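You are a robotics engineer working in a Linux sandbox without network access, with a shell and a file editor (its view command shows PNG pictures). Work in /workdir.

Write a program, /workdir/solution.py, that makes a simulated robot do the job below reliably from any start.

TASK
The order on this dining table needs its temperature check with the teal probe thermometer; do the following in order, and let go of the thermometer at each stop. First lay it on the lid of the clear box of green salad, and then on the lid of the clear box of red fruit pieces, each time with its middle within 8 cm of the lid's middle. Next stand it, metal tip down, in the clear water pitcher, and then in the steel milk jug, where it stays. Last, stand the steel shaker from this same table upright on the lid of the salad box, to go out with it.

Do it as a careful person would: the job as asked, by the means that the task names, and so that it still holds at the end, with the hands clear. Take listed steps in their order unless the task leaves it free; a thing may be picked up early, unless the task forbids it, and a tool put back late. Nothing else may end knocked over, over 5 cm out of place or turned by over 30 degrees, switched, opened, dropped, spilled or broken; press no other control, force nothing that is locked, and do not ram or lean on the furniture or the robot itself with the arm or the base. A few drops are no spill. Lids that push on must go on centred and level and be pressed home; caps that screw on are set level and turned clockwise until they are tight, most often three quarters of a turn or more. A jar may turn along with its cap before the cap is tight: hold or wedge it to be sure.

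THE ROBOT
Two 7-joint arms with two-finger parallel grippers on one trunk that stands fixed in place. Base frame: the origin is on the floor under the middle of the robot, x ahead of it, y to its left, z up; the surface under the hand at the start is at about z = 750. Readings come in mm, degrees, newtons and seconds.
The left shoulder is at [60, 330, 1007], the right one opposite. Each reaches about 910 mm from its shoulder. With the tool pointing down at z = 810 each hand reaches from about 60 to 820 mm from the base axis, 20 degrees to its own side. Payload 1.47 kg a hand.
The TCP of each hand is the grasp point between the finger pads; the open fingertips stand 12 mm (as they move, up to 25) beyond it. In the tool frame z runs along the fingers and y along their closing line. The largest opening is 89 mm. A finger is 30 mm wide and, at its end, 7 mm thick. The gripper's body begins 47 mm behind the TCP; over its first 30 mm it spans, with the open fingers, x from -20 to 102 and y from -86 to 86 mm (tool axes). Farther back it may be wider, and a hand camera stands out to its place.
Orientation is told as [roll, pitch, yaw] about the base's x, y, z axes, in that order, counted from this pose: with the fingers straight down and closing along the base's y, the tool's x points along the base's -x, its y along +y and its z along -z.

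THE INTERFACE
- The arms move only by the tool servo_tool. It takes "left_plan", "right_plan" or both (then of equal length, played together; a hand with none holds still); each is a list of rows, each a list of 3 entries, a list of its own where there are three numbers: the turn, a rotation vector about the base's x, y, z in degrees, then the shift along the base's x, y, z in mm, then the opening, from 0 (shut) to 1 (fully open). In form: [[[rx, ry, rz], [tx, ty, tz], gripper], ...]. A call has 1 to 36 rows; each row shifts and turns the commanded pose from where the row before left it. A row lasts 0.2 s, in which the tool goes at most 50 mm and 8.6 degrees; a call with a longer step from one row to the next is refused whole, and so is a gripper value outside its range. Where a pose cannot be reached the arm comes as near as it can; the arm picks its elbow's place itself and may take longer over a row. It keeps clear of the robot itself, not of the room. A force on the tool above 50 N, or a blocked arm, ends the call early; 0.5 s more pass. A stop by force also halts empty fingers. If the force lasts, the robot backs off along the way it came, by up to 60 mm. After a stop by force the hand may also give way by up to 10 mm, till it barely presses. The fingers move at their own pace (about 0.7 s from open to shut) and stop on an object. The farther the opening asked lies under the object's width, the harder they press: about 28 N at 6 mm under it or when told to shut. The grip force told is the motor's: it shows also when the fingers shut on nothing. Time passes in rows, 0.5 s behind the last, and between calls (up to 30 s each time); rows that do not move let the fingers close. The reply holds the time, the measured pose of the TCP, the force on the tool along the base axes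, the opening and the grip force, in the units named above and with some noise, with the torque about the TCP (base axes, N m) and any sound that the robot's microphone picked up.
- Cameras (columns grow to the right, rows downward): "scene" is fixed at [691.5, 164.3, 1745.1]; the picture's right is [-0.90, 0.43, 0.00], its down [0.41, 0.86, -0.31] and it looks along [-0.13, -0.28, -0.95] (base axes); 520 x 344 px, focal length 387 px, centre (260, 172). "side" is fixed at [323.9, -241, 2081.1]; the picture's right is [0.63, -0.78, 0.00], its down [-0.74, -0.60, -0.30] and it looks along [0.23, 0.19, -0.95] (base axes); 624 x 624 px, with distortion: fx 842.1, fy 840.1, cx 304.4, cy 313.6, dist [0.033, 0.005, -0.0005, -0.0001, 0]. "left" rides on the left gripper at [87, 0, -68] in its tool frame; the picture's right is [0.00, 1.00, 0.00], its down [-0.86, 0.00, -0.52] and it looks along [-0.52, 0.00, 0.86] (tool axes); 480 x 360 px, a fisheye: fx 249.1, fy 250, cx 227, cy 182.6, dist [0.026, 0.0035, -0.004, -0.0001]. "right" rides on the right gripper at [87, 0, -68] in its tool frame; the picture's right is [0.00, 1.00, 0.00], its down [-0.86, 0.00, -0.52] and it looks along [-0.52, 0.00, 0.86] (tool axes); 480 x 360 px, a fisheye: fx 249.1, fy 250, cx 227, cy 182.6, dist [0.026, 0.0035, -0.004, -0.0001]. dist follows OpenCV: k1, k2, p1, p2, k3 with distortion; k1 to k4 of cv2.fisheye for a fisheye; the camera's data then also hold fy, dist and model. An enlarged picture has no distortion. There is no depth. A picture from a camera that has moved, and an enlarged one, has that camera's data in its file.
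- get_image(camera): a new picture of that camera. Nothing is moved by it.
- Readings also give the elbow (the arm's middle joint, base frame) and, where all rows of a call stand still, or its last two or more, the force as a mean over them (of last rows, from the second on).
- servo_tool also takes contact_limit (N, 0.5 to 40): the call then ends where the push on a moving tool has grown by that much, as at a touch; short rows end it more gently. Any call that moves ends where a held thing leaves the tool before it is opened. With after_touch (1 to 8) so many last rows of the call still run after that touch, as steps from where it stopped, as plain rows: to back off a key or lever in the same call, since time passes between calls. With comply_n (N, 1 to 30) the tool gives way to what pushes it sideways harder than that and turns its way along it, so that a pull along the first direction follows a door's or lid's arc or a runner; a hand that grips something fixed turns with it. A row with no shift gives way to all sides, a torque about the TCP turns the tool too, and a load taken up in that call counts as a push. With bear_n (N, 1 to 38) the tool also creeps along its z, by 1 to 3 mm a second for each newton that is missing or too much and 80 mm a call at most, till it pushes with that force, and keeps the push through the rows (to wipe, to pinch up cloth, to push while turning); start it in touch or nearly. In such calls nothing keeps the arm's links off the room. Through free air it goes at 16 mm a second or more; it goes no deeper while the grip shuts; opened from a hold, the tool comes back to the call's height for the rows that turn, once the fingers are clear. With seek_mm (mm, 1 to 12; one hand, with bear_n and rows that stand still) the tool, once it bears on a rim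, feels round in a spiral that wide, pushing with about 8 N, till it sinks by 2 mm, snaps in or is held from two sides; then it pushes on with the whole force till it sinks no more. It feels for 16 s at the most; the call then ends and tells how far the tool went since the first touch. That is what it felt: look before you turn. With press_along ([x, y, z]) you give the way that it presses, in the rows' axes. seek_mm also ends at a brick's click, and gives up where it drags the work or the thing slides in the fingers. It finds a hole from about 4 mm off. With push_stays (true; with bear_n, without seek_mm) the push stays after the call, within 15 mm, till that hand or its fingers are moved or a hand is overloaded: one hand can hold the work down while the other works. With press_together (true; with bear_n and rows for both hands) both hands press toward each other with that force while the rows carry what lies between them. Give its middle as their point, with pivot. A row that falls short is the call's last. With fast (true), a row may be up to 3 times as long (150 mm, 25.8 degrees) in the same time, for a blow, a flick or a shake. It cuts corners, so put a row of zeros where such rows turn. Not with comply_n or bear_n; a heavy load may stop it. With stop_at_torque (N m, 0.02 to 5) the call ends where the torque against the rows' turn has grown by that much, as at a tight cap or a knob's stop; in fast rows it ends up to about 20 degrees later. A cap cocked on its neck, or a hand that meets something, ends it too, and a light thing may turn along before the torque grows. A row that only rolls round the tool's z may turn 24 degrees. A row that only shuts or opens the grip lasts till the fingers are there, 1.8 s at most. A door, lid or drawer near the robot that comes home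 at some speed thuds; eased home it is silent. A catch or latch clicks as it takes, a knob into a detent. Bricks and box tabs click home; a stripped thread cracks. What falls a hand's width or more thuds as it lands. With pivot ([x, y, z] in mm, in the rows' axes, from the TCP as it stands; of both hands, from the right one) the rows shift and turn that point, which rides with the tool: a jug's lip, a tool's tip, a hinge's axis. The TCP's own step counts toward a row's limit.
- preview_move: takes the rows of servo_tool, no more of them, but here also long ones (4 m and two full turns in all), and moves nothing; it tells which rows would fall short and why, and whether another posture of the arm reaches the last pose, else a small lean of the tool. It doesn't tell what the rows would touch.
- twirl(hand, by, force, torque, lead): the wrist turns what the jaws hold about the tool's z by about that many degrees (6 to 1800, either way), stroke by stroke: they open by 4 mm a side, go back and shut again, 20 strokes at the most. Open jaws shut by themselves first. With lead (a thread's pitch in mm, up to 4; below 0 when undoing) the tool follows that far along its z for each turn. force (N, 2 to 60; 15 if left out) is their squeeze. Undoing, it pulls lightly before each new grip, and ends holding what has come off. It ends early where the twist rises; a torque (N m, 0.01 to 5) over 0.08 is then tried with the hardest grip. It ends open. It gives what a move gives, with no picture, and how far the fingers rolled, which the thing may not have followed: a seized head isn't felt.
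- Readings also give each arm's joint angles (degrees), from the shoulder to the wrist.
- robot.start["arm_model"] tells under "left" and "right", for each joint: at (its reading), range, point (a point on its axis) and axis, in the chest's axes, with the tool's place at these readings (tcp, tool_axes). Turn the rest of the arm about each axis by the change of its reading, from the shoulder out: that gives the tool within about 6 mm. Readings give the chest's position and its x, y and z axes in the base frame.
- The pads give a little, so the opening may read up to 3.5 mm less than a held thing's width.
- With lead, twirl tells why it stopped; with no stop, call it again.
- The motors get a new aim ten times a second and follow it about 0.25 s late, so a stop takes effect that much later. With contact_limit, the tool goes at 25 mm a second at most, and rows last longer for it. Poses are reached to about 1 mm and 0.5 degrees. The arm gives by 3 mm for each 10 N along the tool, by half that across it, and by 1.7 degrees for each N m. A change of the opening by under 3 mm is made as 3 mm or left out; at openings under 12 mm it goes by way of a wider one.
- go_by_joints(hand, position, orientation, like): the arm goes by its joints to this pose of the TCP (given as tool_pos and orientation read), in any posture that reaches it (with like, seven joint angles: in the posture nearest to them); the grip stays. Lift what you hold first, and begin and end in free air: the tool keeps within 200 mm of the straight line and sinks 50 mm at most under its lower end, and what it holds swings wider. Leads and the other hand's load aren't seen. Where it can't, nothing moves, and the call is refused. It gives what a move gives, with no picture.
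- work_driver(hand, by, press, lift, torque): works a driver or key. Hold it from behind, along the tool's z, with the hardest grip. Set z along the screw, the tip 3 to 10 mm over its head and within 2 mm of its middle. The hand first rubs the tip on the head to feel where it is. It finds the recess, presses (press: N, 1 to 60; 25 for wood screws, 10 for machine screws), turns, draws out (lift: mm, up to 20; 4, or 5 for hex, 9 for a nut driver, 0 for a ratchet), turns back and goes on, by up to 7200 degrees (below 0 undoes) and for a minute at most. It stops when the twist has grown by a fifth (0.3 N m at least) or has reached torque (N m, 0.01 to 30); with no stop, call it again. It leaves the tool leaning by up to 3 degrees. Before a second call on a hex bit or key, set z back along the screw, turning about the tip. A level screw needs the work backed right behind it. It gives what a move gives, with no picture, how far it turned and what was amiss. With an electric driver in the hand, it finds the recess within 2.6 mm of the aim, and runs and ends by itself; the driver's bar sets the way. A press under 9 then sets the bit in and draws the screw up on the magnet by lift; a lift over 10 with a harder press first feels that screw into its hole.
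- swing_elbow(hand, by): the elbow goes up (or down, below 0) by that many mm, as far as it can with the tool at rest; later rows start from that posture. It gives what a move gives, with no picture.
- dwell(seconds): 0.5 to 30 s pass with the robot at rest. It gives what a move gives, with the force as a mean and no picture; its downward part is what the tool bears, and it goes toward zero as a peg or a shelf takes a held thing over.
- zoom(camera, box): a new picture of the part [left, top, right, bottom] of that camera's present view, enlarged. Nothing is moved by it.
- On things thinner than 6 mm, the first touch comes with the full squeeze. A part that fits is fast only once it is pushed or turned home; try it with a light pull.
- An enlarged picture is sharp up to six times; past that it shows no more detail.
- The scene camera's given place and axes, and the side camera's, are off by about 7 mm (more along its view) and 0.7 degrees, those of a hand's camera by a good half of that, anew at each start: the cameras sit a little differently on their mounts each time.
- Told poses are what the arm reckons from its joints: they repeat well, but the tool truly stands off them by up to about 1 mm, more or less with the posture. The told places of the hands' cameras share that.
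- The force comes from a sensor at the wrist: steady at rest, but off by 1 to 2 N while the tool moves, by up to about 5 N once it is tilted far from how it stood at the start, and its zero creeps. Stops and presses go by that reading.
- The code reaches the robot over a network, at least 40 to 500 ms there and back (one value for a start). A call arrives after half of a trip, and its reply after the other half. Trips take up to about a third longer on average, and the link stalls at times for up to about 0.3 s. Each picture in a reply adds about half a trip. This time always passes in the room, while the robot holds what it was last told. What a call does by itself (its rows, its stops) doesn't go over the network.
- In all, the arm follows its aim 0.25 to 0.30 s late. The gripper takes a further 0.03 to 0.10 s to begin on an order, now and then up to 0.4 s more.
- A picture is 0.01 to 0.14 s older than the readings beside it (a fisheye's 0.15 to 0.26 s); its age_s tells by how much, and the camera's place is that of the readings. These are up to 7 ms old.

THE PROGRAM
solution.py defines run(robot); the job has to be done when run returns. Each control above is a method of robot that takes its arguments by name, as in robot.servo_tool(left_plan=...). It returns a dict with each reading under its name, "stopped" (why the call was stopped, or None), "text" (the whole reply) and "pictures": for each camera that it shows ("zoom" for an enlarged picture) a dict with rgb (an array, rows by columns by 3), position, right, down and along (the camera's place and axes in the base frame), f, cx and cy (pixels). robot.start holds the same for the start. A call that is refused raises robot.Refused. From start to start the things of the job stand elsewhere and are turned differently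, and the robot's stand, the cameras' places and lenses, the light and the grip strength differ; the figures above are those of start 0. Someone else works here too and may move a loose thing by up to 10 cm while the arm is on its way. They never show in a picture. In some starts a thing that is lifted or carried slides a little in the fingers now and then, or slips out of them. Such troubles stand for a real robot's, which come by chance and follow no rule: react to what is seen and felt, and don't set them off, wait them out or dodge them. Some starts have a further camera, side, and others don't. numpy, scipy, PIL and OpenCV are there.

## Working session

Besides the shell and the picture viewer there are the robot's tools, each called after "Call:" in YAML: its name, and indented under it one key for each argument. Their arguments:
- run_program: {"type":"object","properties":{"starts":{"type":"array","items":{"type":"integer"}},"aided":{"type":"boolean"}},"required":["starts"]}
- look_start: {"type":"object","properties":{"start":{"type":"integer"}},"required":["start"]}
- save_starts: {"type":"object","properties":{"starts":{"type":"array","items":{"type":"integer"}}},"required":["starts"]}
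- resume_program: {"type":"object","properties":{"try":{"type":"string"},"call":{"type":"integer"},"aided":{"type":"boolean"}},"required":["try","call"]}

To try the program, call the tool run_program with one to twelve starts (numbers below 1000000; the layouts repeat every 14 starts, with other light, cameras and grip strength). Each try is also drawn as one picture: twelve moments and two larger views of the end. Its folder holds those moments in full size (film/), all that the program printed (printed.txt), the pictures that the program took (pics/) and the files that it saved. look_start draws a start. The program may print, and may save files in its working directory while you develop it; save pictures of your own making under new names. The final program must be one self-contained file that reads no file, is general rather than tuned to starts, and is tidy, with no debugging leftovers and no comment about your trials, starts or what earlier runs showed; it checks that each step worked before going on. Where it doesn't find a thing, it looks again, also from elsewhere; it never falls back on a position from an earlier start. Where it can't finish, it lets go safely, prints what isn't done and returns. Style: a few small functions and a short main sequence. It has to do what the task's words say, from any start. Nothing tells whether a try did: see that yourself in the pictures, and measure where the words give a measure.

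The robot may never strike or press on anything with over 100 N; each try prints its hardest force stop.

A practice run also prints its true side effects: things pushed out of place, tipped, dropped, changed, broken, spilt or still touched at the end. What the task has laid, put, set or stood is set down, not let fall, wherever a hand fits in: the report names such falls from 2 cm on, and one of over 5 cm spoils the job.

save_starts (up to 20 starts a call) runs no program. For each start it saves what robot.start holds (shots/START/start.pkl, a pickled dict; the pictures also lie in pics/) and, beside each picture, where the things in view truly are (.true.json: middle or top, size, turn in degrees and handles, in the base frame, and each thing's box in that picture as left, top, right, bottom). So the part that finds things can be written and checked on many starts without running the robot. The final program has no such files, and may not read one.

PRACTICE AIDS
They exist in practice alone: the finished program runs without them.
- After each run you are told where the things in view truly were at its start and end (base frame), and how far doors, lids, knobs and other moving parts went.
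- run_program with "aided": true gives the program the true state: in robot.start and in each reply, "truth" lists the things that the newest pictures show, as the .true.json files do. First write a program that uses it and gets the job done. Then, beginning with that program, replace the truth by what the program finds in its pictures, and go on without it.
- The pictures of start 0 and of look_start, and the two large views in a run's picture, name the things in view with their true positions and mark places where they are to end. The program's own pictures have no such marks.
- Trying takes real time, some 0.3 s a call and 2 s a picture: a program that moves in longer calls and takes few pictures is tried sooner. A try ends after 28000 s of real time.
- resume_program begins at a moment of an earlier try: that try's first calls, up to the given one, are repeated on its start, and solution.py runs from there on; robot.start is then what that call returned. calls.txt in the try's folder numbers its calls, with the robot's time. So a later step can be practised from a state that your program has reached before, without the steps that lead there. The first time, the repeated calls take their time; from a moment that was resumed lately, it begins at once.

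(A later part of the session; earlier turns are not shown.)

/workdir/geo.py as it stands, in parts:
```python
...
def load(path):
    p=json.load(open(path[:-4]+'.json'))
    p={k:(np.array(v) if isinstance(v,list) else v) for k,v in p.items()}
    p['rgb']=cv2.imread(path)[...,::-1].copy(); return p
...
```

View /workdir/v/a.png

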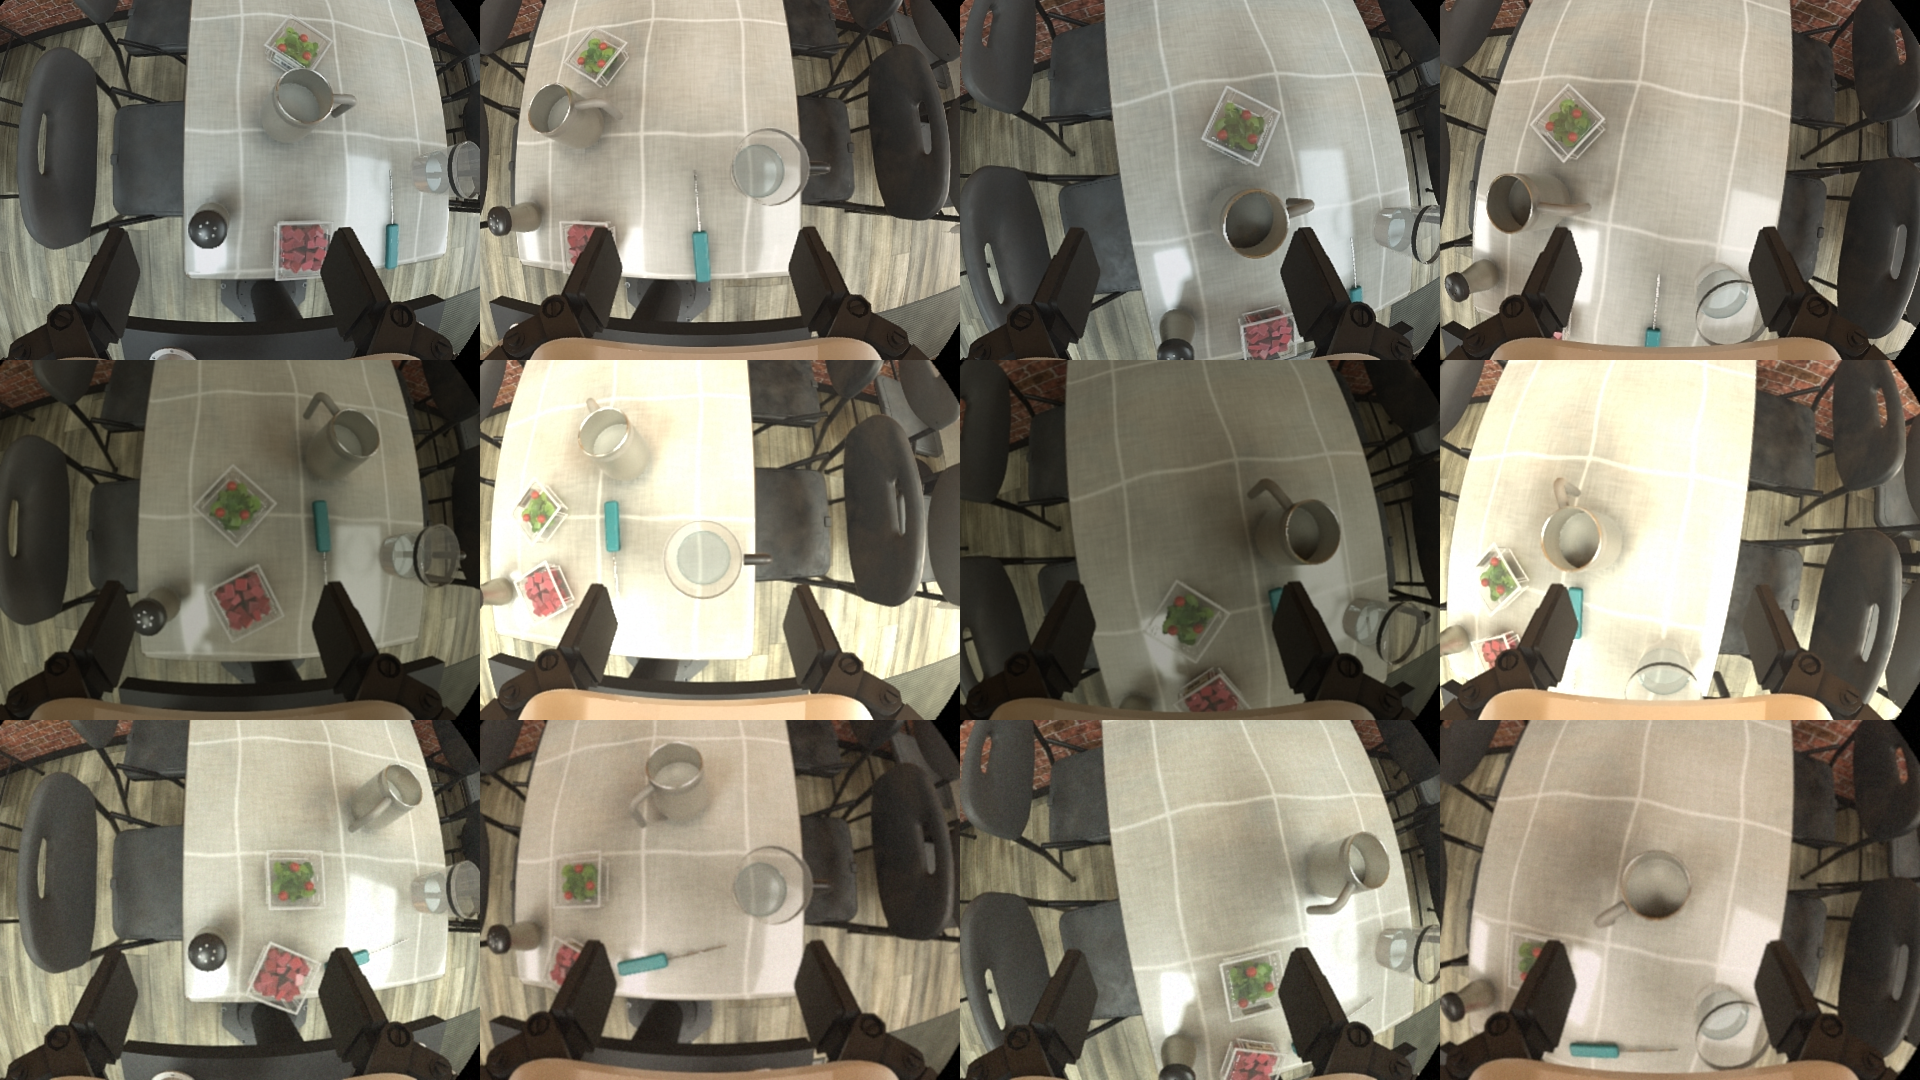

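```bash
cd /workdir; cat > motion.py <<'E'
import numpy as np, pickle, time
from scipy.spatial.transform import Rotation

TABLE, LID = 750.0, 810.0
SIDE = {"left": 1, "right": -1}
PROBE, SALAD, FRUIT, PITCHER, JUG, SHAKER = "thermometer", "salad box", "fruit box", "water pitcher", "milk jug", "shaker"
VESSEL = {PITCHER: (52.0, 60.0, 160.0), JUG: (51.0, 49.0, 150.0)}
HALF, TIP = 55.0, 180.0


class Trouble(Exception):
    pass


def axes(pose):
    pose = np.asarray(pose, float)
    a, t = np.radians(pose[..., 3]), np.radians(pose[..., 4])
    c, s, ct, st = np.cos(a), np.sin(a), np.cos(t), np.sin(t)
    return np.stack([np.stack(v, -1) for v in ((ct * c, ct * s, st), (s, -c, 0 * c), (st * c, st * s, -ct))], -1)


def place_points(pose, local):
    return pose[..., None, :3] + np.asarray(local, float) @ np.swapaxes(axes(pose), -1, -2)


def compose(pose, rel):
    rel = np.asarray(rel, float)
    return np.concatenate([pose[..., :3] + (axes(pose) @ rel[..., :3, None])[..., 0], pose[..., 3:] + rel[..., 3:]], -1)


def relative(pose, other):
    d = other - pose
    return np.concatenate([(d[..., None, :3] @ axes(pose))[..., 0, :], d[..., 3:]], -1)


def heading(deg):
    return np.stack([np.cos(np.radians(deg)), np.sin(np.radians(deg))], -1)


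def wrap(deg, middle=0.0):
    return (deg - middle + 180) % 360 - 180 + middle


def flipped(pose):
    return np.array([*pose[:3], pose[3] + 180, -pose[4]])


def at_height(pose, z):
    return np.array([pose[0], pose[1], z, pose[3], pose[4]])


def fingertip(width):
    return 25 - 13 * ((width - 15) / 74) ** 2


def hand_balls(width):
    t, y = fingertip(width), width / 2
    pair = [(x, y + 5, t - 6, 7) for x in (-9, 9)] + [(x, y + 7, t - z, 8) for x in (-8, 8) for z in (18, 32)]
    pair += [(0, y + 10, t - 46, 16), (0, 41 + 0.37 * width, t - 74, 13), (0, 27, -72, 28), (0, 22, -110, 35), (0, 15, -148, 40)]
    single = [(0, 0, -190, 45), (0, 0, -235, 48), (-45, 0, -103, 25), (95, 0, -84, 20), (62, 0, -108, 12)]
    return np.array(pair + [(x, -y, z, r) for x, y, z, r in pair] + single, float)


LOAD = {PROBE: np.array([(0, 0, z, 17) for z in (-40, -15, 15, 40)] + [(0, 0, z, 4) for z in range(70, 181, 22)], float),
        SHAKER: np.array([(0, 0, 0, 33), (0, 0, 45, 33), (0, 0, 80, 40)], float)}


def posts(world, skip=()):
    out = []
    for name, at in world.items():
        if name in skip:
            continue
        if name in VESSEL:
            foot, rim, height = VESSEL[name]
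            out.append((*at[:2], max(foot, 58 if name == JUG else 0), rim, TABLE + height))
            out += [(*(at[:2] + d * heading(at[2])), 14, 14, TABLE + height - 8) for d in (75, 102)]
        elif name in (SALAD, FRUIT):
            out.append((*at[:2], 55, 55, LID))
            out += [(*(at[:2] + 56 * heading(at[2] + a)), 18, 18, LID) for a in (45, 135, 225, 315)]
        else:
            for p, r in zip(place_points(at, LOAD[name][:, :3]), LOAD[name][:, 3]):
                out.append((*p[:2], r, r, p[2] + min(r, 22)))
    return np.array(out)


def gap(points, radii, obstacles):
    x, y, foot, rim, top = obstacles.T
    p = points[..., None, :]
    out = np.hypot(p[..., 0] - x, p[..., 1] - y) - foot - (rim - foot) * np.clip((p[..., 2] - TABLE) / (top - TABLE), 0, 1)
    up = p[..., 2] - top
    d = np.hypot(np.maximum(out, 0), np.maximum(up, 0)) + np.minimum(np.maximum(out, up), 0)
    return (d.min(-1) - radii).min(-1)


def shoulder(hand):
    return np.array([60.0, 330.0 * SIDE[hand], 1007.0])


def bearing(hand, pose):
    d = pose[..., :2] - shoulder(hand)[:2]
    return np.degrees(np.arctan2(d[..., 1], d[..., 0]))


def unwound(hand, pose):
    pose = np.array(pose, float)
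    pose[..., 3] = wrap(pose[..., 3], bearing(hand, pose))
    return pose


def wrist(hand, pose):
    z = axes(pose)[..., 2]
    flange = pose[..., :3] - 247 * z
    out = flange - shoulder(hand)
    out -= z * (out * z).sum(-1, keepdims=True)
    return flange - 76 * out / np.linalg.norm(out, axis=-1, keepdims=True)


def hand_gap(hand, pose, width, obstacles):
    balls = hand_balls(width)
    return np.minimum(gap(place_points(pose, balls[:, :3]), balls[:, 3], obstacles),
                      gap(wrist(hand, pose)[..., None, :], 58, obstacles))


def load_gap(name, pose, obstacles):
    return gap(place_points(pose, LOAD[name][:, :3]), LOAD[name][:, 3], obstacles)


def merit(hand, pose, room):
    reach = np.linalg.norm(wrist(hand, pose) - shoulder(hand), axis=-1)
    twist, tilt = np.abs(wrap(pose[..., 3] - bearing(hand, pose))), pose[..., 4]
    score = (np.minimum(room, 40) + 2 * np.minimum(room, 15) - 0.6 * np.maximum(reach - 590, 0) - 0.2 * np.maximum(300 - reach, 0)
             - 0.0015 * twist ** 2 - 0.01 * (tilt - 20) ** 2)
    return np.where((room > 2) & (reach < 638) & (twist < 160) & (tilt > -31) & (tilt < 61), score, -np.inf)


def probe_grasps(pose, tilts):
    out = []
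    for p in (pose, flipped(pose)):
        if abs(p[4]) > 65:
            for tilt in tilts:
                t = np.radians(tilt)
                for s in (-38, -25, -10, 10, 25, 40, 48):
                    spot = compose(p, [0, 0, s, 0, 0])
                    rise = fingertip(32) * np.cos(t) + 15 * abs(np.sin(t)) - 7
                    hand = np.array([*(spot[:2] - (rise - 3) * np.tan(t) * 0.5 * heading(p[3])), spot[2] + rise, p[3], tilt])
                    out.append((p, hand, -0.1 * abs(s - 5)))
        else:
            for turn in (-30, -20, -10, 0, 10, 20, 30):
                grip = compose(p, [0, 0, -HALF + 17, 0, turn])
                out.append((p, compose(grip, [0, 0, -12, 0, 0]), -0.2 * abs(turn)))
    return out


def shaker_grasps(pose):
    out = []
    for yaw in range(0, 360, 15):
        for tilt in range(0, 61, 10):
            p = np.array([*pose[:3], yaw, 0.0])
            out.append((p, compose(np.array([*pose[:3], yaw, tilt]), [0, 0, -2, 0, 0]), 0.0))
    return out


def spots(name, target, at):
    yaw = np.arange(0, 360, 10.0)
    u, one = heading(yaw), np.ones(len(yaw))
    if name == SHAKER:
        return np.column_stack([at[0] * one, at[1] * one, (LID + 109) * one, yaw, 0 * one])
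    if target in VESSEL:
        foot, rim, height = VESSEL[target]
        toe, span, rise = foot - 9, foot - 9 + rim - 9, height - 6
        lean = np.arctan2(span, rise) - np.arcsin(10 / np.hypot(span, rise))
        out = np.column_stack([at[:2] + (toe - TIP * np.sin(lean)) * u, (TABLE + 7 + TIP * np.cos(lean)) * one, yaw, np.degrees(lean) * one])
    else:
        out = np.column_stack([at[:2] - 20 * u, (LID + 10) * one, yaw, 90 * one])
    return np.vstack([out, [flipped(p) for p in out]])


def plans(world, name, target, grasps, width):
    found = []
    goals = spots(name, target, world[target])
    under = [n for n in (SALAD, FRUIT) if np.hypot(*(world[n][:2] - world[name][:2])) < 60 and world[name][2] > LID]
    here, there = posts(world, [name] + under), posts(world, [name] if target in VESSEL else [name, target])
    others = posts(world, [name, target])
    room_load = load_gap(name, goals, others)
    for hand in SIDE:
        for thing, grip, bonus in grasps:
            way = np.array([compose(grip, [0, 0, -d, 0, 0]) for d in (0, 30, 60)] + [grip + [0, 0, d, 0, 0] for d in (30, 60)])
            room = hand_gap(hand, way, width, here).min()
            first = merit(hand, grip, room)
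            if np.isfinite(first):
                ends = compose(goals, relative(thing, grip))
                score = first + bonus + merit(hand, ends, np.minimum(hand_gap(hand, ends, width, there), room_load + 10))
                if target == FRUIT:
                    again = compose(goals, [18, 0, -45, 0, -50])
                    score += 0.5 * np.maximum(merit("right", again, hand_gap("right", again, width, there)), -50) * (goals[:, 4] > 0)
                k = int(np.argmax(score))
                if np.isfinite(score[k]):
                    found.append((score[k] + 8 * (hand == "right"), hand, thing, unwound(hand, grip), goals[k], room))
    return sorted(found, key=lambda f: -f[0])


class Arms:
    def __init__(self, robot):
        self.robot, self.state = robot, robot.start
        self.grip = {h: 1.0 for h in SIDE}

    def rotation(self, hand):
        return Rotation.from_euler("xyz", self.state[hand + "_orientation"], degrees=True).as_matrix() @ np.diag([-1.0, 1, -1])

    def pose(self, hand):
        r = self.rotation(hand)
        yaw = np.degrees(np.arctan2(r[0, 1], -r[1, 1]))
        return unwound(hand, [*self.state[hand + "_tool_pos"], yaw, np.degrees(np.arctan2(r[:2, 2] @ heading(yaw), -r[2, 2]))])

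    def width(self, hand):
        return self.state[hand + "_width"]

    def rows(self, hand, way, mm, deg):
        path = [self.pose(hand)]
        for goal in way:
            d = unwound(hand, goal) - path[-1]
            n = int(max(np.linalg.norm(d[:3]) / mm, np.linalg.norm(d[3:]) / deg)) + 1
            path += [path[-1] + d * (i + 1) / n for i in range(n)]
        path = np.array(path)
        turns = axes(path)
        turns[0] = self.rotation(hand)
        turns = Rotation.from_matrix(turns[1:] @ np.swapaxes(turns[:-1], 1, 2)).as_rotvec(degrees=True)
        return [[t.tolist(), s.tolist(), self.grip[hand]] for t, s in zip(turns, np.diff(path[:, :3], axis=0))]

    def reaches(self, hand, way):
        rows = self.rows(hand, way, 1000, 25)
        text = self.robot.preview_move(**{hand + "_plan": rows})["text"]
        if "fall short" in text: note("preview", text)
        return "fall short" not in text

    def move(self, hand, *way, mm=40, touch=None):
        rows = self.rows(hand, way, mm, min(mm / 4, 7))
        extra = {"contact_limit": touch} if touch else {}
        for i in range(0, len(rows), 36):
            self.state = self.robot.servo_tool(**{hand + "_plan": rows[i:i + 36]}, **extra)
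            if self.state["stopped"]:
                note("stopped", self.state["stopped"][:150], self.pose(hand).round(1), np.round(way[-1], 1))
                return False
        off = unwound(hand, way[-1]) - self.pose(hand)
        ok = np.linalg.norm(off[:3]) < 6 and np.abs(off[3:]).max() < 3
        if not ok: note("short", off.round(1))
        return ok

    def jaws(self, hand, width):
        self.grip[hand] = width / 88.9
        self.state = self.robot.servo_tool(**{hand + "_plan": [[[0, 0, 0], [0, 0, 0], self.grip[hand]]] * 3})
        return self.width(hand)


NOTES = open("notes.txt", "w")
def note(*a):
    print(*a, file=NOTES, flush=True)


def station(hand):
    s = SIDE[hand]
    return np.array([380, 380 * s, 1120, -50 * s, 50], float)
E
cat > aided_main.py <<'E'

NAMES = {"probe thermometer": PROBE, "oregano shaker": SHAKER}
LOG = []
def look(arms, world, tag, cams=("left", "right", "scene")):
    for c in cams:
        q = arms.robot.get_image(camera=c)
        LOG.append(dict(tag=tag, cam=c, pic=q["pictures"][c], truth=q["truth"], r={k: v for k, v in arms.state.items() if k not in ("pictures", "truth", "arm_model")}))
        for t in q["truth"]:
            if "centre" not in t: continue
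            n = NAMES.get(t["name"], t["name"]); c0 = np.array(t["centre"], float)
            if n == PROBE:
                d = c0 - t["handles"][0]; d /= np.linalg.norm(d)
                new = np.array([*(c0 - 62.5 * d), np.degrees(np.arctan2(d[1], d[0])), np.degrees(np.arccos(-d[2]))])
            elif n == SHAKER: new = np.array([c0[0], c0[1], c0[2] + 44, 0, 0])
            elif n in VESSEL:
                d = np.array(t["handles"][0][:2]) - c0[:2]; d /= np.linalg.norm(d)
                new = np.array([*(c0[:2] - 29 * d), np.degrees(np.arctan2(d[1], d[0]))])
            elif n in (SALAD, FRUIT): new = np.array([c0[0], c0[1], t["yaw"]])
            else: continue
            if n in world and n != PROBE and np.hypot(*(world[n] - new)[:2]) > 4: note("  MOVED", tag, n, world[n].round(), new.round(), arms.state["clock"])
            world[n] = new
    pickle.dump(LOG, open("log.pkl", "wb"))


def carry_height(world, name, hand, a, b, rel):
    obstacles = posts(world, [name])
    for z in np.arange(max(a[2], b[2]), 1200, 15):
        way = np.linspace(at_height(a, z), at_height(b, z), 25)
        if min(hand_gap(hand, way, 60, obstacles).min(), load_gap(name, compose(way, rel), obstacles).min()) > 25:
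            break
    return z


def transfer(arms, world, name, target):
    width = 52 if name == PROBE else 88
    for attempt in range(4):
        grasps = probe_grasps(world[name], range(-10, 46, 5)) if name == PROBE else shaker_grasps(world[name])
        for score, hand, thing, grip, goal, room in plans(world, name, target, grasps, width)[:15]:
            ready = compose(grip, [0, 0, -90, 0, 0])
            end = unwound(hand, compose(goal, relative(thing, grip)))
            top = max(1010, ready[2])
            way = [at_height(arms.pose(hand), max(top, arms.pose(hand)[2])), at_height(ready, top), ready]
            if arms.reaches(hand, way + [grip, at_height(grip, top), at_height(end, max(top, end[2] + 50)), end]): break
        else:
            raise Trouble("no plan")
        note(name, "->", target, hand, "score %.0f room %.0f" % (score, room), "grip", grip.round(), "end", end.round(), "t", arms.state["clock"])
        other = "left" if hand == "right" else "right"
        if np.abs(arms.pose(other) - station(other)).max() > 10:
            arms.grip[other] = 1.0
            arms.move(other, at_height(arms.pose(other), 1050), station(other))
        arms.grip[hand] = width / 88.9
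        arms.move(hand, *way)
        before = world[name].copy()
        look(arms, world, "ready " + target)
        if np.linalg.norm(world[name][:3] - before[:3]) > 4:
            note("  thing moved", before.round(), world[name].round()); continue
        arms.move(hand, grip, mm=10, touch=6)
        w = arms.jaws(hand, 0)
        note("  width", w, arms.state[hand + "_contact_force"], arms.state[hand + "_joint angles"])
        if not (25 < w < 36 if name == PROBE else 55 < w < 68):
            arms.jaws(hand, width); arms.move(hand, ready); look(arms, world, "miss"); continue
        rel = relative(grip, thing)
        start = grip.copy()
        if name == PROBE and abs(thing[4]) < 65:
            start = grip + [*(-axes(thing)[:, 2] * 100), 0, 0]
            start[:2] = grip[:2] + 0.35 * (start[:2] - grip[:2])
            arms.move(hand, start, mm=15)
            start = start + [0,0,0,0,0]
        hover = end + [0, 0, 45, 0, 0]
        if target in VESSEL:
            hover = end + [*(-axes(goal)[:2, 2] * 70), VESSEL[target][2] + 25, 0, 0]
        z = carry_height(world, name, hand, start, hover, rel)
        ok = arms.move(hand, at_height(start, z), at_height(hover, z), hover, mm=25)
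        was = world[target].copy()
        look(arms, world, "hover " + target)
        now = world[name] if abs(wrap(world[name][3] - hover[3])) < 90 else flipped(world[name])
        if name == SHAKER: now = np.array([*world[name][:3], hover[3], 0])
        new_rel = relative(arms.pose(hand), now); new_rel[3] = wrap(new_rel[3])
        note("  carried z %.0f" % z, "width", arms.width(hand), "rel", rel.round(1), new_rel.round(1), arms.state[hand + "_contact_force"], arms.state[hand + "_ft_torque"], arms.state[hand + "_joint angles"])
        if arms.width(hand) < 10:
            note("  LOST", world[name].round()); arms.jaws(hand, width); arms.robot.dwell(seconds=2); look(arms, world, "lost"); note("  LOST", world[name].round()); continue
        shift = np.array([*(world[target] - was)[:2], 0, 0, 0])
        goal = goal + shift; goal[3] = wrap(goal[3], hover[3]); new_rel[3] = 0
        end = compose(goal, relative(compose(hover, new_rel), hover))
        if np.abs(shift).max() > 5: arms.move(hand, hover + shift)
        arms.move(hand, end - [0, 0, 2, 0, 0], mm=10, touch=4)
        note("  down", arms.pose(hand).round(1), end.round(1), arms.state[hand + "_contact_force"])
        arms.jaws(hand, width)
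        arms.move(hand, compose(arms.pose(hand), [0, 0, -90, 0, 0]), mm=20)
        look(arms, world, "after " + target)
        note("  result", world[name].round(), "goal", goal.round())
        return


def run(robot):
    arms, world = Arms(robot), {}
    for h in SIDE: arms.move(h, [400, 200 * SIDE[h], 1160, 0, 25])
    look(arms, world, "survey")
    for h in SIDE: arms.move(h, [650, 170 * SIDE[h], 1130, 0, 33])
    look(arms, world, "survey", ("left", "right"))
    for h in SIDE: arms.move(h, station(h))
    look(arms, world, "survey")
    note({k: v.round().tolist() for k, v in world.items()})
    for name, target in ((PROBE, SALAD), (PROBE, FRUIT), (PROBE, PITCHER), (PROBE, JUG), (SHAKER, SALAD)):
        transfer(arms, world, name, target)
E
cat motion.py aided_main.py > solution.py
cat > testplan.py <<'E'
from motion import *
import glob
def truthworld(L):
    world={}
    for e in L:
        for t in e['truth']:
            if "centre" not in t: continue
            n = {"probe thermometer": PROBE, "oregano shaker": SHAKER}.get(t["name"], t["name"]); c0 = np.array(t["centre"], float)
            if n == PROBE:
                d = c0 - t["handles"][0]; d /= np.linalg.norm(d)
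                new = np.array([*(c0 - 62.5 * d), np.degrees(np.arctan2(d[1], d[0])), np.degrees(np.arccos(-d[2]))])
            elif n == SHAKER: new = np.array([c0[0], c0[1], c0[2] + 44, 0, 0])
            elif n in VESSEL:
                d = np.array(t["handles"][0][:2]) - c0[:2]; d /= np.linalg.norm(d)
                new = np.array([*(c0[:2] - 29 * d), np.degrees(np.arctan2(d[1], d[0]))])
            elif n in (SALAD, FRUIT): new = np.array([c0[0], c0[1], t["yaw"]])
            else: continue
            world[n]=new
    return world
if __name__=='__main__':
  for s in range(12):
    w=truthworld(pickle.load(open(f'runs/005_start{s}/log.pkl','rb')))
    print(s,'jug',w.get(JUG))
    if JUG not in w: continue
    for name, target in ((PROBE, SALAD), (PROBE, FRUIT), (PROBE, PITCHER), (PROBE, JUG), (SHAKER, SALAD)):
        t0=time.time()
        g=probe_grasps(w[name], range(-10, 46, 5)) if name == PROBE else shaker_grasps(w[name])
        P=plans(w,name,target,g,52 if name==PROBE else 88)
        if not P: print('   none',target); break
        sc,h,th,gr,goal,room=P[0]; end=unwound(h,compose(goal,relative(th,gr)))
        print('   ',target[:5],h[0],len(P),'%.0f room %.0f'%(sc,room),gr.round().astype(int),end.round().astype(int),'%.1fs'%(time.time()-t0))
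        w[name]=goal
E
python3 testplan.py
```

```text
0 jug [ 808.10404686 -157.47279204 -142.81529355]
    salad r 6 101 room 37 [ 475 -129  781   76   45] [831  10 841   0  45] 0.4s
    fruit r 6 108 room 45 [831  10 841   0  45] [566 -11 841  30  45] 0.1s
    water l 5 73 room 112 [649  36 839  30  -5] [ 618 -334  958  -50   57] 0.4s
    milk  r 6 115 room 30 [ 630 -347  961  -50   -8] [ 746 -168  961   10   46] 0.0s
    salad r 66 101 room 116 [489 229 860  45  50] [867   9 920  20  50] 0.2s
1 jug [649.99094964  77.93032521 -86.02750406]
    salad l 93 102 room 92 [ 370 -190  782    4   30] [800  59 842 -50  30] 0.4s
    fruit l 22 131 room 34 [810  47 842 -50  30] [384  50 842  10  30] 0.1s
    water r 17 108 room 150 [318  38 841  10  45] [ 494 -300  967    0  -17] 0.5s
    milk  r 9 134 room 29 [ 476 -300  960    0   18] [600  49 964  30  16] 0.0s
    salad r 117 124 room 62 [439 229 860  60  50] [809  46 920  30  50] 0.3s
2 jug [752.82094888 148.38802921 -29.7448813 ]
    salad r 326 145 room 53 [457 -48 781  -6  20] [577  71 841  40  20] 0.5s
    fruit r 232 147 room 81 [577  71 841  40  20] [384 128 841  50  20] 0.6s
    water r 16 110 room 44 [418 169 840  50 -10] [ 581 -185  960   20   52] 0.5s
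    milk  r 3 118 room 30 [ 598 -179  961   20   -8] [698 117 961  30  46] 0.0s
    salad r 190 146 room 105 [440 329 861  60  30] [571  66 921  40  30] 0.2s
3 jug [ 657.40273894 -134.00279666  -90.79572355]
    salad l 178 139 room 91 [ 309 -167  781  -84   20] [736 112 841 -20  20] 0.4s
    fruit l 72 168 room 137 [736 112 841 -20  20] [404  82 841  10  20] 0.2s
    water r 24 113 room 131 [351  72 841  10  45] [ 445 -258  967   10  -17] 0.6s
    milk  r 14 130 room 30 [ 429 -261  961   10    8] [ 605 -153  965   20    6] 0.0s
    salad r 179 134 room 94 [389 279 861  60  40] [747 106 921  30  40] 0.3s
4 jug [ 723.59937215 -158.99971462  -24.44395478]
    salad l 282 136 room 80 [ 360 -198  781 -112   20] [682  73 841 -20  20] 0.4s
    fruit l 127 139 room 69 [682  73 841 -20  20] [540  17 841 -30  20] 0.4s
    water r 14 92 room 28 [585 -10 840 -30 -10] [ 578 -278  960   30   52] 0.4s
    milk  r 8 118 room 30 [ 594 -269  961   30   -8] [ 662 -170  961   10   46] 0.0s
    salad r 228 146 room 121 [440 229 861  60  20] [675  75 921  30  20] 0.3s
5 jug [ 827.27089669 -119.46191924  167.12499844]
    salad r 31 101 room 13 [ 473 -211  782    0   30] [483 -49 842  30  30] 0.1s
    fruit r 252 147 room 95 [518 -29 841  30  20] [361 111 841  60  20] 0.7s
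    water r 8 77 room 13 [387 156 839  60  -5] [ 578 -322  958  -30   57] 0.4s
    milk  r 6 117 room 30 [ 594 -331  961  -30   -8] [ 768 -141  961   20   46] 0.0s
    salad r 249 148 room 83 [440 229 861  60  20] [511 -32 921  30  20] 0.3s
6 jug [ 732.80621325 -187.13609231  -95.55297103]
    salad r 270 141 room 65 [ 409 -126  781   92   20] [693  59 841  30  20] 0.4s
    fruit r 154 147 room 123 [693  59 841  30  20] [379  47 841  50  20] 0.5s
    water r 8 101 room 34 [413  87 839  50  -5] [ 578 -322  958  -30   57] 0.5s
    milk  r 8 117 room 30 [ 594 -331  961  -30   -8] [ 671 -198  961   10   46] 0.0s
    salad r 228 147 room 116 [440 229 861  60  20] [686  56 921  30  20] 0.3s
7 jug [592.77697038 -54.47422286 -79.62415508]
    salad l 136 107 room 16 [461 -51 782 -85  30] [630 124 842 -20  30] 0.3s
    fruit l 122 134 room 65 [702  98 840 -20  10] [383  84 840 -40  10] 0.4s
    water l 17 102 room 60 [396  74 840 -40 -10] [ 518 -283  960  -50   52] 0.5s
    milk  r 11 118 room 28 [ 528 -296  961  -50    2] [620  -8 965  60   4] 0.0s
    salad r 214 140 room 96 [390 279 861  60  20] [660 113 921  30  20] 0.3s
8 jug [705.92112055 -25.56193     30.14138555]
    salad r 183 146 room 49 [540  -4 781   5  25] [591 188 841  40  25] 0.3s
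    fruit r 221 147 room 102 [592 188 841  40  20] [405 170 841  60  20] 0.6s
    water r 16 90 room 37 [431 215 839  60  -5] [ 505 -159  958   70   57] 0.4s
    milk  l 21 120 room 29 [ 512 -140  960 -110   18] [656   3 964 -30  16] 0.0s
    salad r 202 147 room 70 [390 329 861  60  20] [586 184 921  40  20] 0.2s
9 jug [ 698.61028271  -36.54785196 -101.15465974]
    salad r 248 146 room 58 [456 -41 781  15  25] [635 170 841  40  25] 0.4s
    fruit r 202 147 room 86 [635 170 841  40  25] [368 177 841  60  25] 0.5s
    water r 8 73 room 13 [394 223 839  60  -5] [ 584 -200  958    0   57] 0.4s
    milk  r 3 118 room 30 [ 602 -200  961    0   -8] [639 -58 961  20  46] 0.0s
    salad r 190 146 room 96 [440 329 861  60  30] [630 165 921  40  30] 0.2s
10 jug [ 743.26655133 -145.67487024  131.63353934]
    salad r 306 141 room 72 [392 -77 781 104  20] [568  70 841  40  20] 0.4s
    fruit r 248 147 room 89 [568  70 841  40  20] [378  96 841  50  20] 0.7s
    water r 8 79 room 14 [412 136 839  50  -5] [ 578 -322  958  -30   57] 0.5s
    milk  r 8 117 room 30 [ 594 -331  961  -30   -8] [ 684 -167  961   20   46] 0.0s
    salad r 249 148 room 88 [440 229 861  60  20] [562  66 921  40  20] 0.3s
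11 jug [831.37881065 -91.56685769 -57.40741853]
    salad l 251 133 room 41 [455 -76 781   1  20] [742  61 841 -20  20] 0.5s
    fruit l 103 167 room 89 [714  71 840 -20  15] [381  79 840  10  15] 0.3s
    water r 17 113 room 120 [327  69 841  10  45] [ 494 -300  967    0  -17] 0.6s
    milk  r 8 128 room 27 [ 474 -300  960    0   28] [ 775 -112  963   20   26] 0.0s
    salad r 190 145 room 85 [440 229 861  60  30] [725  66 921  30  30] 0.3s
```

Call:
run_program:
  starts: [0,1,5,8]
  aided: true

```text
start 0: the program crashed; ended at 66 s after 53 calls; force stops 0; side effects: none; picture: runs/006_start0/film.png
truly, at the start (base frame, mm): probe thermometer middle [474.0, -134.0, 760.0], turned 77.0 degrees; salad box middle [868.0, 10.0, 780.0], turned 90.0 degrees; fruit box middle [598.0, 7.0, 780.0], turned -86.0 degrees; oregano shaker middle [490.0, 230.0, 815.0], turned 0.0 degrees; water pitcher middle [590.0, -329.0, 830.0], turned 0.0 degrees
truly, at the end (base frame, mm): probe thermometer middle [813.0, 26.0, 820.0], turned -23.0 degrees; salad box middle [868.0, 10.0, 780.0], turned 90.0 degrees; fruit box middle [598.0, 7.0, 780.0], turned -86.0 degrees; oregano shaker middle [490.0, 230.0, 815.0], turned 0.0 degrees; milk jug middle [785.0, -175.0, 825.0], turned -53.0 degrees; water pitcher middle [590.0, -329.0, 830.0], turned 0.0 degrees
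Traceback (most recent call last):
  File "solution.py", line 367, in run
    transfer(arms, world, name, target)
    ~~~~~~~~^^^^^^^^^^^^^^^^^^^^^^^^^^^
  File "solution.py", line 307, in transfer
    raise Trouble("no plan")
<run_path>.Trouble: no plan

start 1: the program ran to its end; ended at 184 s after 116 calls; force stops 0; side effects: none; picture: runs/006_start1/film.png
truly, at the start (base frame, mm): probe thermometer middle [428.0, -186.0, 760.0], turned -176.0 degrees; salad box middle [810.0, 47.0, 780.0], turned -125.0 degrees; fruit box middle [384.0, 50.0, 780.0], turned 0.0 degrees; oregano shaker middle [440.0, 230.0, 815.0], turned 0.0 degrees; water pitcher middle [540.0, -329.0, 830.0], turned 0.0 degrees; milk jug middle [652.0, 49.0, 825.0], turned 4.0 degrees
truly, at the end (base frame, mm): probe thermometer middle [670.0, 89.0, 904.0], turned -150.0 degrees; salad box middle [810.0, 47.0, 780.0], turned -125.0 degrees; fruit box middle [384.0, 50.0, 780.0], turned 0.0 degrees; water pitcher top [540.0, -300.0, 754.0], turned -100.0 degrees; oregano shaker middle [810.0, 46.0, 875.0], turned -80.0 degrees; milk jug middle [652.0, 49.0, 825.0], turned 4.0 degrees; water pitcher middle [540.0, -329.0, 830.0], turned 0.0 degrees

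start 5: the program crashed; ended at 120 s after 75 calls; force stops 0; side effects: probe was dropped, not set down; picture: runs/006_start5/film.png
truly, at the start (base frame, mm): probe thermometer middle [464.0, -211.0, 760.0], turned 0.0 degrees; salad box middle [512.0, -32.0, 780.0], turned -122.0 degrees; fruit box middle [358.0, 105.0, 780.0], turned 178.0 degrees; water pitcher top [540.0, -300.0, 754.0], turned -100.0 degrees; oregano shaker middle [440.0, 230.0, 815.0], turned 0.0 degrees; water pitcher middle [540.0, -329.0, 830.0], turned 0.0 degrees
truly, at the end (base frame, mm): probe thermometer middle [343.0, -85.0, 766.0], turned 33.0 degrees; salad box middle [513.0, -32.0, 780.0], turned -122.0 degrees; fruit box middle [358.0, 105.0, 780.0], turned 178.0 degrees; water pitcher top [540.0, -300.0, 754.0], turned -100.0 degrees; cook line stand middle [-3280.0, 3300.0, 380.0], turned 0.0 degrees; oregano shaker middle [440.0, 230.0, 815.0], turned 0.0 degrees; water pitcher middle [540.0, -329.0, 830.0], turned 0.0 degrees; milk jug middle [799.0, -113.0, 825.0], turned -103.0 degrees
Traceback (most recent call last):
  File "solution.py", line 367, in run
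    transfer(arms, world, name, target)
    ~~~~~~~~^^^^^^^^^^^^^^^^^^^^^^^^^^^
  File "solution.py", line 351, in transfer
    arms.move(hand, compose(arms.pose(hand), [0, 0, -90, 0, 0]), mm=20)
    ~~~~~~~~~^^^^^^^^^^^^^^^^^^^^^^^^^^^^^^^^^^^^^^^^^^^^^^^^^^^^^^^^^^
  File "solution.py", line 240, in move
    self.state = self.robot.servo_tool(**{hand + "_plan": rows[i:i + 36]}, **extra)
                 ~~~~~~~~~~~~~~~~~~~~~^^^^^^^^^^^^^^^^^^^^^^^^^^^^^^^^^^^^^^^^^^^^^
Refused: row 1 steps farther than a row can; nothing moved

start 8: the program crashed; ended at 63 s after 63 calls; force stops 0; side effects: none; picture: runs/006_start8/film.png
truly, at the start (base frame, mm): probe thermometer middle [492.0, -8.0, 760.0], turned 5.0 degrees; salad box middle [587.0, 184.0, 780.0], turned 138.0 degrees; fruit box middle [402.0, 164.0, 780.0], turned 118.0 degrees; water pitcher top [490.0, -200.0, 754.0], turned -100.0 degrees; oregano shaker middle [390.0, 330.0, 815.0], turned 0.0 degrees; water pitcher middle [490.0, -229.0, 830.0], turned 0.0 degrees; milk jug middle [731.0, -11.0, 825.0], turned 120.0 degrees
truly, at the end (base frame, mm): probe thermometer middle [380.0, 128.0, 820.0], turned 60.0 degrees; salad box middle [587.0, 184.0, 780.0], turned 138.0 degrees; fruit box middle [402.0, 164.0, 780.0], turned 118.0 degrees; milk jug top [706.0, -26.0, 754.0], turned 0.0 degrees; oregano shaker middle [390.0, 330.0, 815.0], turned 0.0 degrees; milk jug middle [731.0, -11.0, 825.0], turned 120.0 degrees; water pitcher middle [490.0, -229.0, 830.0], turned 0.0 degrees
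Traceback (most recent call last):
  File "solution.py", line 367, in run
    transfer(arms, world, name, target)
    ~~~~~~~~^^^^^^^^^^^^^^^^^^^^^^^^^^^
  File "solution.py", line 307, in transfer
    raise Trouble("no plan")
<run_path>.Trouble: no plan
```

```bash
cd /workdir; for s in 0 1; do cut -c1-330 runs/006_start$s/notes.txt; done
```

```text
{'thermometer': [489.0, -73.0, 760.0, -104.0, 90.0], 'salad box': [868.0, 10.0, 90.0], 'fruit box': [598.0, 7.0, -86.0], 'shaker': [490.0, 230.0, 859.0, 0.0, 0.0], 'water pitcher': [590.0, -300.0, -90.0], 'milk jug': [808.0, -157.0, -143.0]}
thermometer -> salad box right score 101 room 37 grip [ 475. -129.  781.   76.   45.] end [831.  10. 841.  -0.  45.] t 24.3
  width 0.0 [0.3, 0.1, -0.2] [124.2, -43.9, -109.8, 144.6, 37.7, 3.2, -111.6]
thermometer -> salad box right score 103 room 65 grip [438. -60. 781.  76.  45.] end [831.  10. 841.  -0.  45.] t 39.4
  width 32.0 [0.3, 0.2, 0.0] [133.2, -51.0, -104.5, 146.6, 47.7, -11.5, -115.1]
short [14.8  5.5 -0.  -2.8  0. ]
  carried z 886 width 32.0 rel [  25.5    0.    54.9    0.  -135. ] [  24.4   -4.5   55.3    0.6 -135. ] [0.1, 0.7, -0.8] [-0.06, -0.02, -0.08] [175.4, -81.7, -99.3, 58.9, -116.9, 60.4, 62.2]
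short [ 12.8   2.  -35.7  -2.5   0.1]
  down [818.8   3.5 875.5   2.5  44.9] [831.6   5.5 841.8  -0.   45. ] [-0.3, 1.1, -0.8]
  result [871.   2. 820. 157.  90.] goal [888.  10. 820.  -0. -90.]
preview left hand would fall short: row 3, 4, 5, 6, 7, 8 (row 3: the arm would meet the other arm; short by 73.0 mm and 4.0 degrees; another posture of the arm reaches the last pose)
preview left hand would fall short: row 3, 4, 5, 6, 7, 8 (row 3: the arm would meet the other arm; short by 78.0 mm and 4.0 degrees; another posture of the arm reaches the last pose)
preview left hand would fall short: row 3, 4, 5, 6, 7, 8 (row 3: the arm would meet the other arm; short by 76.0 mm and 4.0 degrees; another posture of the arm reaches the last pose)
preview left hand would fall short: row 3, 4, 5, 6, 7, 8 (row 3: the arm would meet the other arm; short by 81.0 mm and 4.0 degrees; another posture of the arm reaches the last pose)
preview left hand would fall short: row 3, 4, 5, 6, 7, 8 (row 3: the arm would meet the other arm; short by 80.0 mm and 5.0 degrees; another posture of the arm reaches the last pose)
preview left hand would fall short: row 3, 4, 5, 6, 7, 8 (row 3: the arm would meet the other arm; short by 82.0 mm and 5.0 degrees; another posture of the arm reaches the last pose)
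preview left hand would fall short: row 3, 5, 6, 7, 8 (row 3: the arm would meet the other arm; short by 84.0 mm and 4.0 degrees; another posture of the arm reaches the last pose)
preview left hand would fall short: row 5, 6, 7, 8 (row 5: the arm would meet the other arm; short by 90.0 mm and 0.0 degrees; another posture of the arm reaches the last pose)
preview left hand would fall short: row 5, 6, 7, 8 (row 5: the arm would meet the other arm; short by 66.0 mm and 0.0 degrees; another posture of the arm reaches the last pose)
preview left hand would fall short: row 4, 5, 6, 7, 8 (row 4: the arm would meet the other arm; short by 12.0 mm and 0.0 degrees; another posture of the arm reaches the last pose)
{'thermometer': [366.0, -191.0, 760.0, 4.0, 90.0], 'salad box': [810.0, 47.0, -125.0], 'fruit box': [384.0, 50.0, 0.0], 'shaker': [440.0, 230.0, 859.0, 0.0, 0.0], 'water pitcher': [540.0, -300.0, -90.0], 'milk jug': [650.0, 78.0, -86.0]}
thermometer -> salad box left score 102 room 92 grip [ 370. -190.  782.    4.   30.] end [800.  59. 842. -50.  30.] t 24.2
  width 32.0 [0.5, -0.2, 0.5] [-63.0, -58.0, 121.9, 105.0, 30.6, 33.7, 57.3]
  carried z 977 width 32.0 rel [-14.8  -0.   16.3  -0.   60. ] [-13.8  -0.4  16.1   0.7  60. ] [0.1, -0.8, -0.3] [0.13, 0.04, 0.03] [-146.6, -59.1, 146.0, 56.0, 56.5, 53.3, -58.1]
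  down [800.1  59.1 841.4 -49.9  30. ] [799.4  59.1 840.8 -50.   30. ] [0.8, -0.8, 2.8]
  result [798.  62. 820. -50.  90.] goal [797.  62. 820. -50.  90.]
preview left hand would fall short: row 5 (row 5: the arm is stretched; short by 22.0 mm and 0.0 degrees; another posture of the arm reaches the last pose)
thermometer -> fruit box left score 128 room 36 grip [820.  36. 842. -50.  35.] end [397.  52. 842.  10.  35.] t 50.4
  width 32.0 [0.3, -1.4, 1.2] [-148.8, -67.7, 148.4, 48.6, 63.2, 48.0, -61.1]
  carried z 977 width 32.0 rel [-39.8   0.   -1.6   0.   55. ] [-41.5   1.2  -1.9   0.3  55.2] [-0.2, -0.1, -0.3] [0.01, -0.02, 0.01] [-33.1, -56.1, 87.0, 145.8, 50.3, 31.4, 27.4]
stopped stopped in row 5 (left hand): the force on the tool changed by as much as was asked; the commanded pose now lies on the row's line, as far along as th [398.7  53.  842.9  10.   34.9] [398.7  53.8 840.1  10.   34.8]
  down [398.7  53.  842.9  10.   34.9] [398.7  53.8 842.1  10.   34.8] [-0.1, -0.3, 0.7]
  result [365.  46. 820.  10.  90.] goal [364.  47. 820.  10.  90.]
preview right hand would fall short: row 3, 4, 5, 6, 7 (row 3: the arm would meet the other arm; short by 118.0 mm and 11.0 degrees; another posture of the arm reaches the last pose)
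preview right hand would fall short: row 3, 4, 5, 6, 7 (row 3: the arm would meet the other arm; short by 121.0 mm and 11.0 degrees; another posture of the arm reaches the last pose)
preview right hand would fall short: row 3, 4, 5, 6, 7 (row 3: the arm would meet the other arm; short by 121.0 mm and 12.0 degrees; another posture of the arm reaches the last pose)
preview right hand would fall short: row 3, 4, 5, 6, 7 (row 3: the arm would meet the other arm; short by 119.0 mm and 11.0 degrees; another posture of the arm reaches the last pose)
preview right hand would fall short: row 3, 4, 5, 6, 7 (row 3: the arm would meet the other arm; short by 121.0 mm and 11.0 degrees; another posture of the arm reaches the last pose)
preview right hand would fall short: row 3, 4, 5, 6, 7 (row 3: the arm would meet the other arm; short by 120.0 mm and 12.0 degrees; another posture of the arm reaches the last pose)
preview right hand would fall short: row 7, 8, 9, 10, 11, 12, 13 (row 7: the arm would meet the other arm; short by 36.0 mm and 12.0 degrees; another posture of the arm reaches the last pose)
preview right hand would fall short: row 7, 8, 9, 10, 11, 12, 13 (row 7: the arm would meet the other arm; short by 25.0 mm and 8.0 degrees; another posture of the arm reaches the last pose)
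thermometer -> water pitcher left score 79 room 139 grip [ 326.   39.  839. -170.   -5.] end [ 568. -334.  958.  -50.   57.] t 72.7
  width 32.0 [-0.6, 0.2, -0.2] [17.1, -4.2, 32.0, 145.4, -3.7, 35.6, -117.8]
short [ 5.  -6.8  1.4  2.2  0.7]
  carried z 1143 width 32.0 rel [-36.9   0.   21.8 360.  -85. ] [-34.9  -0.7  22.2  -0.2 -85.2] [0.6, -1.7, -0.1] [0.2, 0.1, 0.06] [52.0, 63.2, 2.7, 18.7, -3.2, 42.0, 1.0]
  down [ 567.5 -333.   956.2  -49.8   56.8] [ 566.8 -333.   957.   -50.    57. ] [0.7, -1.6, 0.8]
  result [ 567. -332.  912.  130.   29.] goal [ 567. -332.  916.  -50.  -28.]
preview right hand would fall short: row 13, 14 (row 13: the arm would meet the other arm; short by 66.0 mm and 16.0 degrees; no clear posture reaches the last pose from here; it does with the tool turned by [9.0, 5.0, 11.0] degrees about the base axes)
preview right hand would fall short: row 14 (row 14: the arm would meet the other arm; short by 77.0 mm and 0.0 degrees; no clear posture reaches the last pose from here; it does with the tool turned by [-8.0, 13.0, 0.0] degrees about the base axes)
thermometer -> milk jug right score 105 room 25 grip [ 582. -349.  956.  130.   19.] end [600.  49. 964.  30.  16.] t 109.7
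  width 32.0 [-0.2, 0.1, -0.2] [119.2, -53.8, -97.1, 86.8, -35.2, 92.2, -107.7]
short [-19.1 395.9  -8.3 -99.9  -2.6]
  carried z 1154 width 32.0 rel [ 6.6 -0.  49.4 -0.  10. ] [  5.5  -0.4  50.5 179.1 -48.3] [-0.3, 0.4, -1.1] [-0.04, -0.04, 0.0] [155.5, -50.2, -105.9, 22.9, -39.6, 130.8, -117.1]
  down [573.2  33.3 925.4  30.   74.4] [574.3  33.8 926.7  30.   74.5] [3.9, -1.4, -0.2]
  result [616.  59. 910.  29.  85.] goal [618.  59. 919.  30.  26.]
preview right hand would fall short: row 4 (row 4: joint 1 at its end (1 is at the shoulder); short by 87.0 mm and 0.0 degrees; another posture of the arm reaches the last pose)
preview right hand would fall short: row 3, 4, 5, 6, 7, 8 (row 3: joint 1 at its end (1 is at the shoulder); short by 64.0 mm and 9.0 degrees; another posture of the arm reaches the last pose)
shaker -> salad box left score 124 room 82 grip [439. 229. 861.  60.  40.] end [809.  47. 921. -20.  40.] t 153.2
  width 63.2 [-0.2, 0.7, -0.1] [-55.5, -67.6, 90.5, 143.9, 40.1, 46.8, 62.6]
  MOVED hover salad box shaker [440. 230. 859.   0.   0.] [811.  47. 965.   0.   0.] 177.2
  carried z 1071 width 63.2 rel [  0.  -0.   2.   0. -40.] [  1.2   0.    2.1   0.2 -40.3] [0.2, -0.9, -2.0] [0.11, 0.06, 0.09] [-134.7, -50.6, 141.3, 68.9, 47.2, 31.9, -24.1]
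  down [808.3  47.2 919.9 -20.2  40.4] [807.9  47.8 919.8 -20.   40.3] [0.9, -1.1, 0.8]
  result [810.  46. 919.   0.   0.] goal [810.  47. 919. -20.   0.]
```

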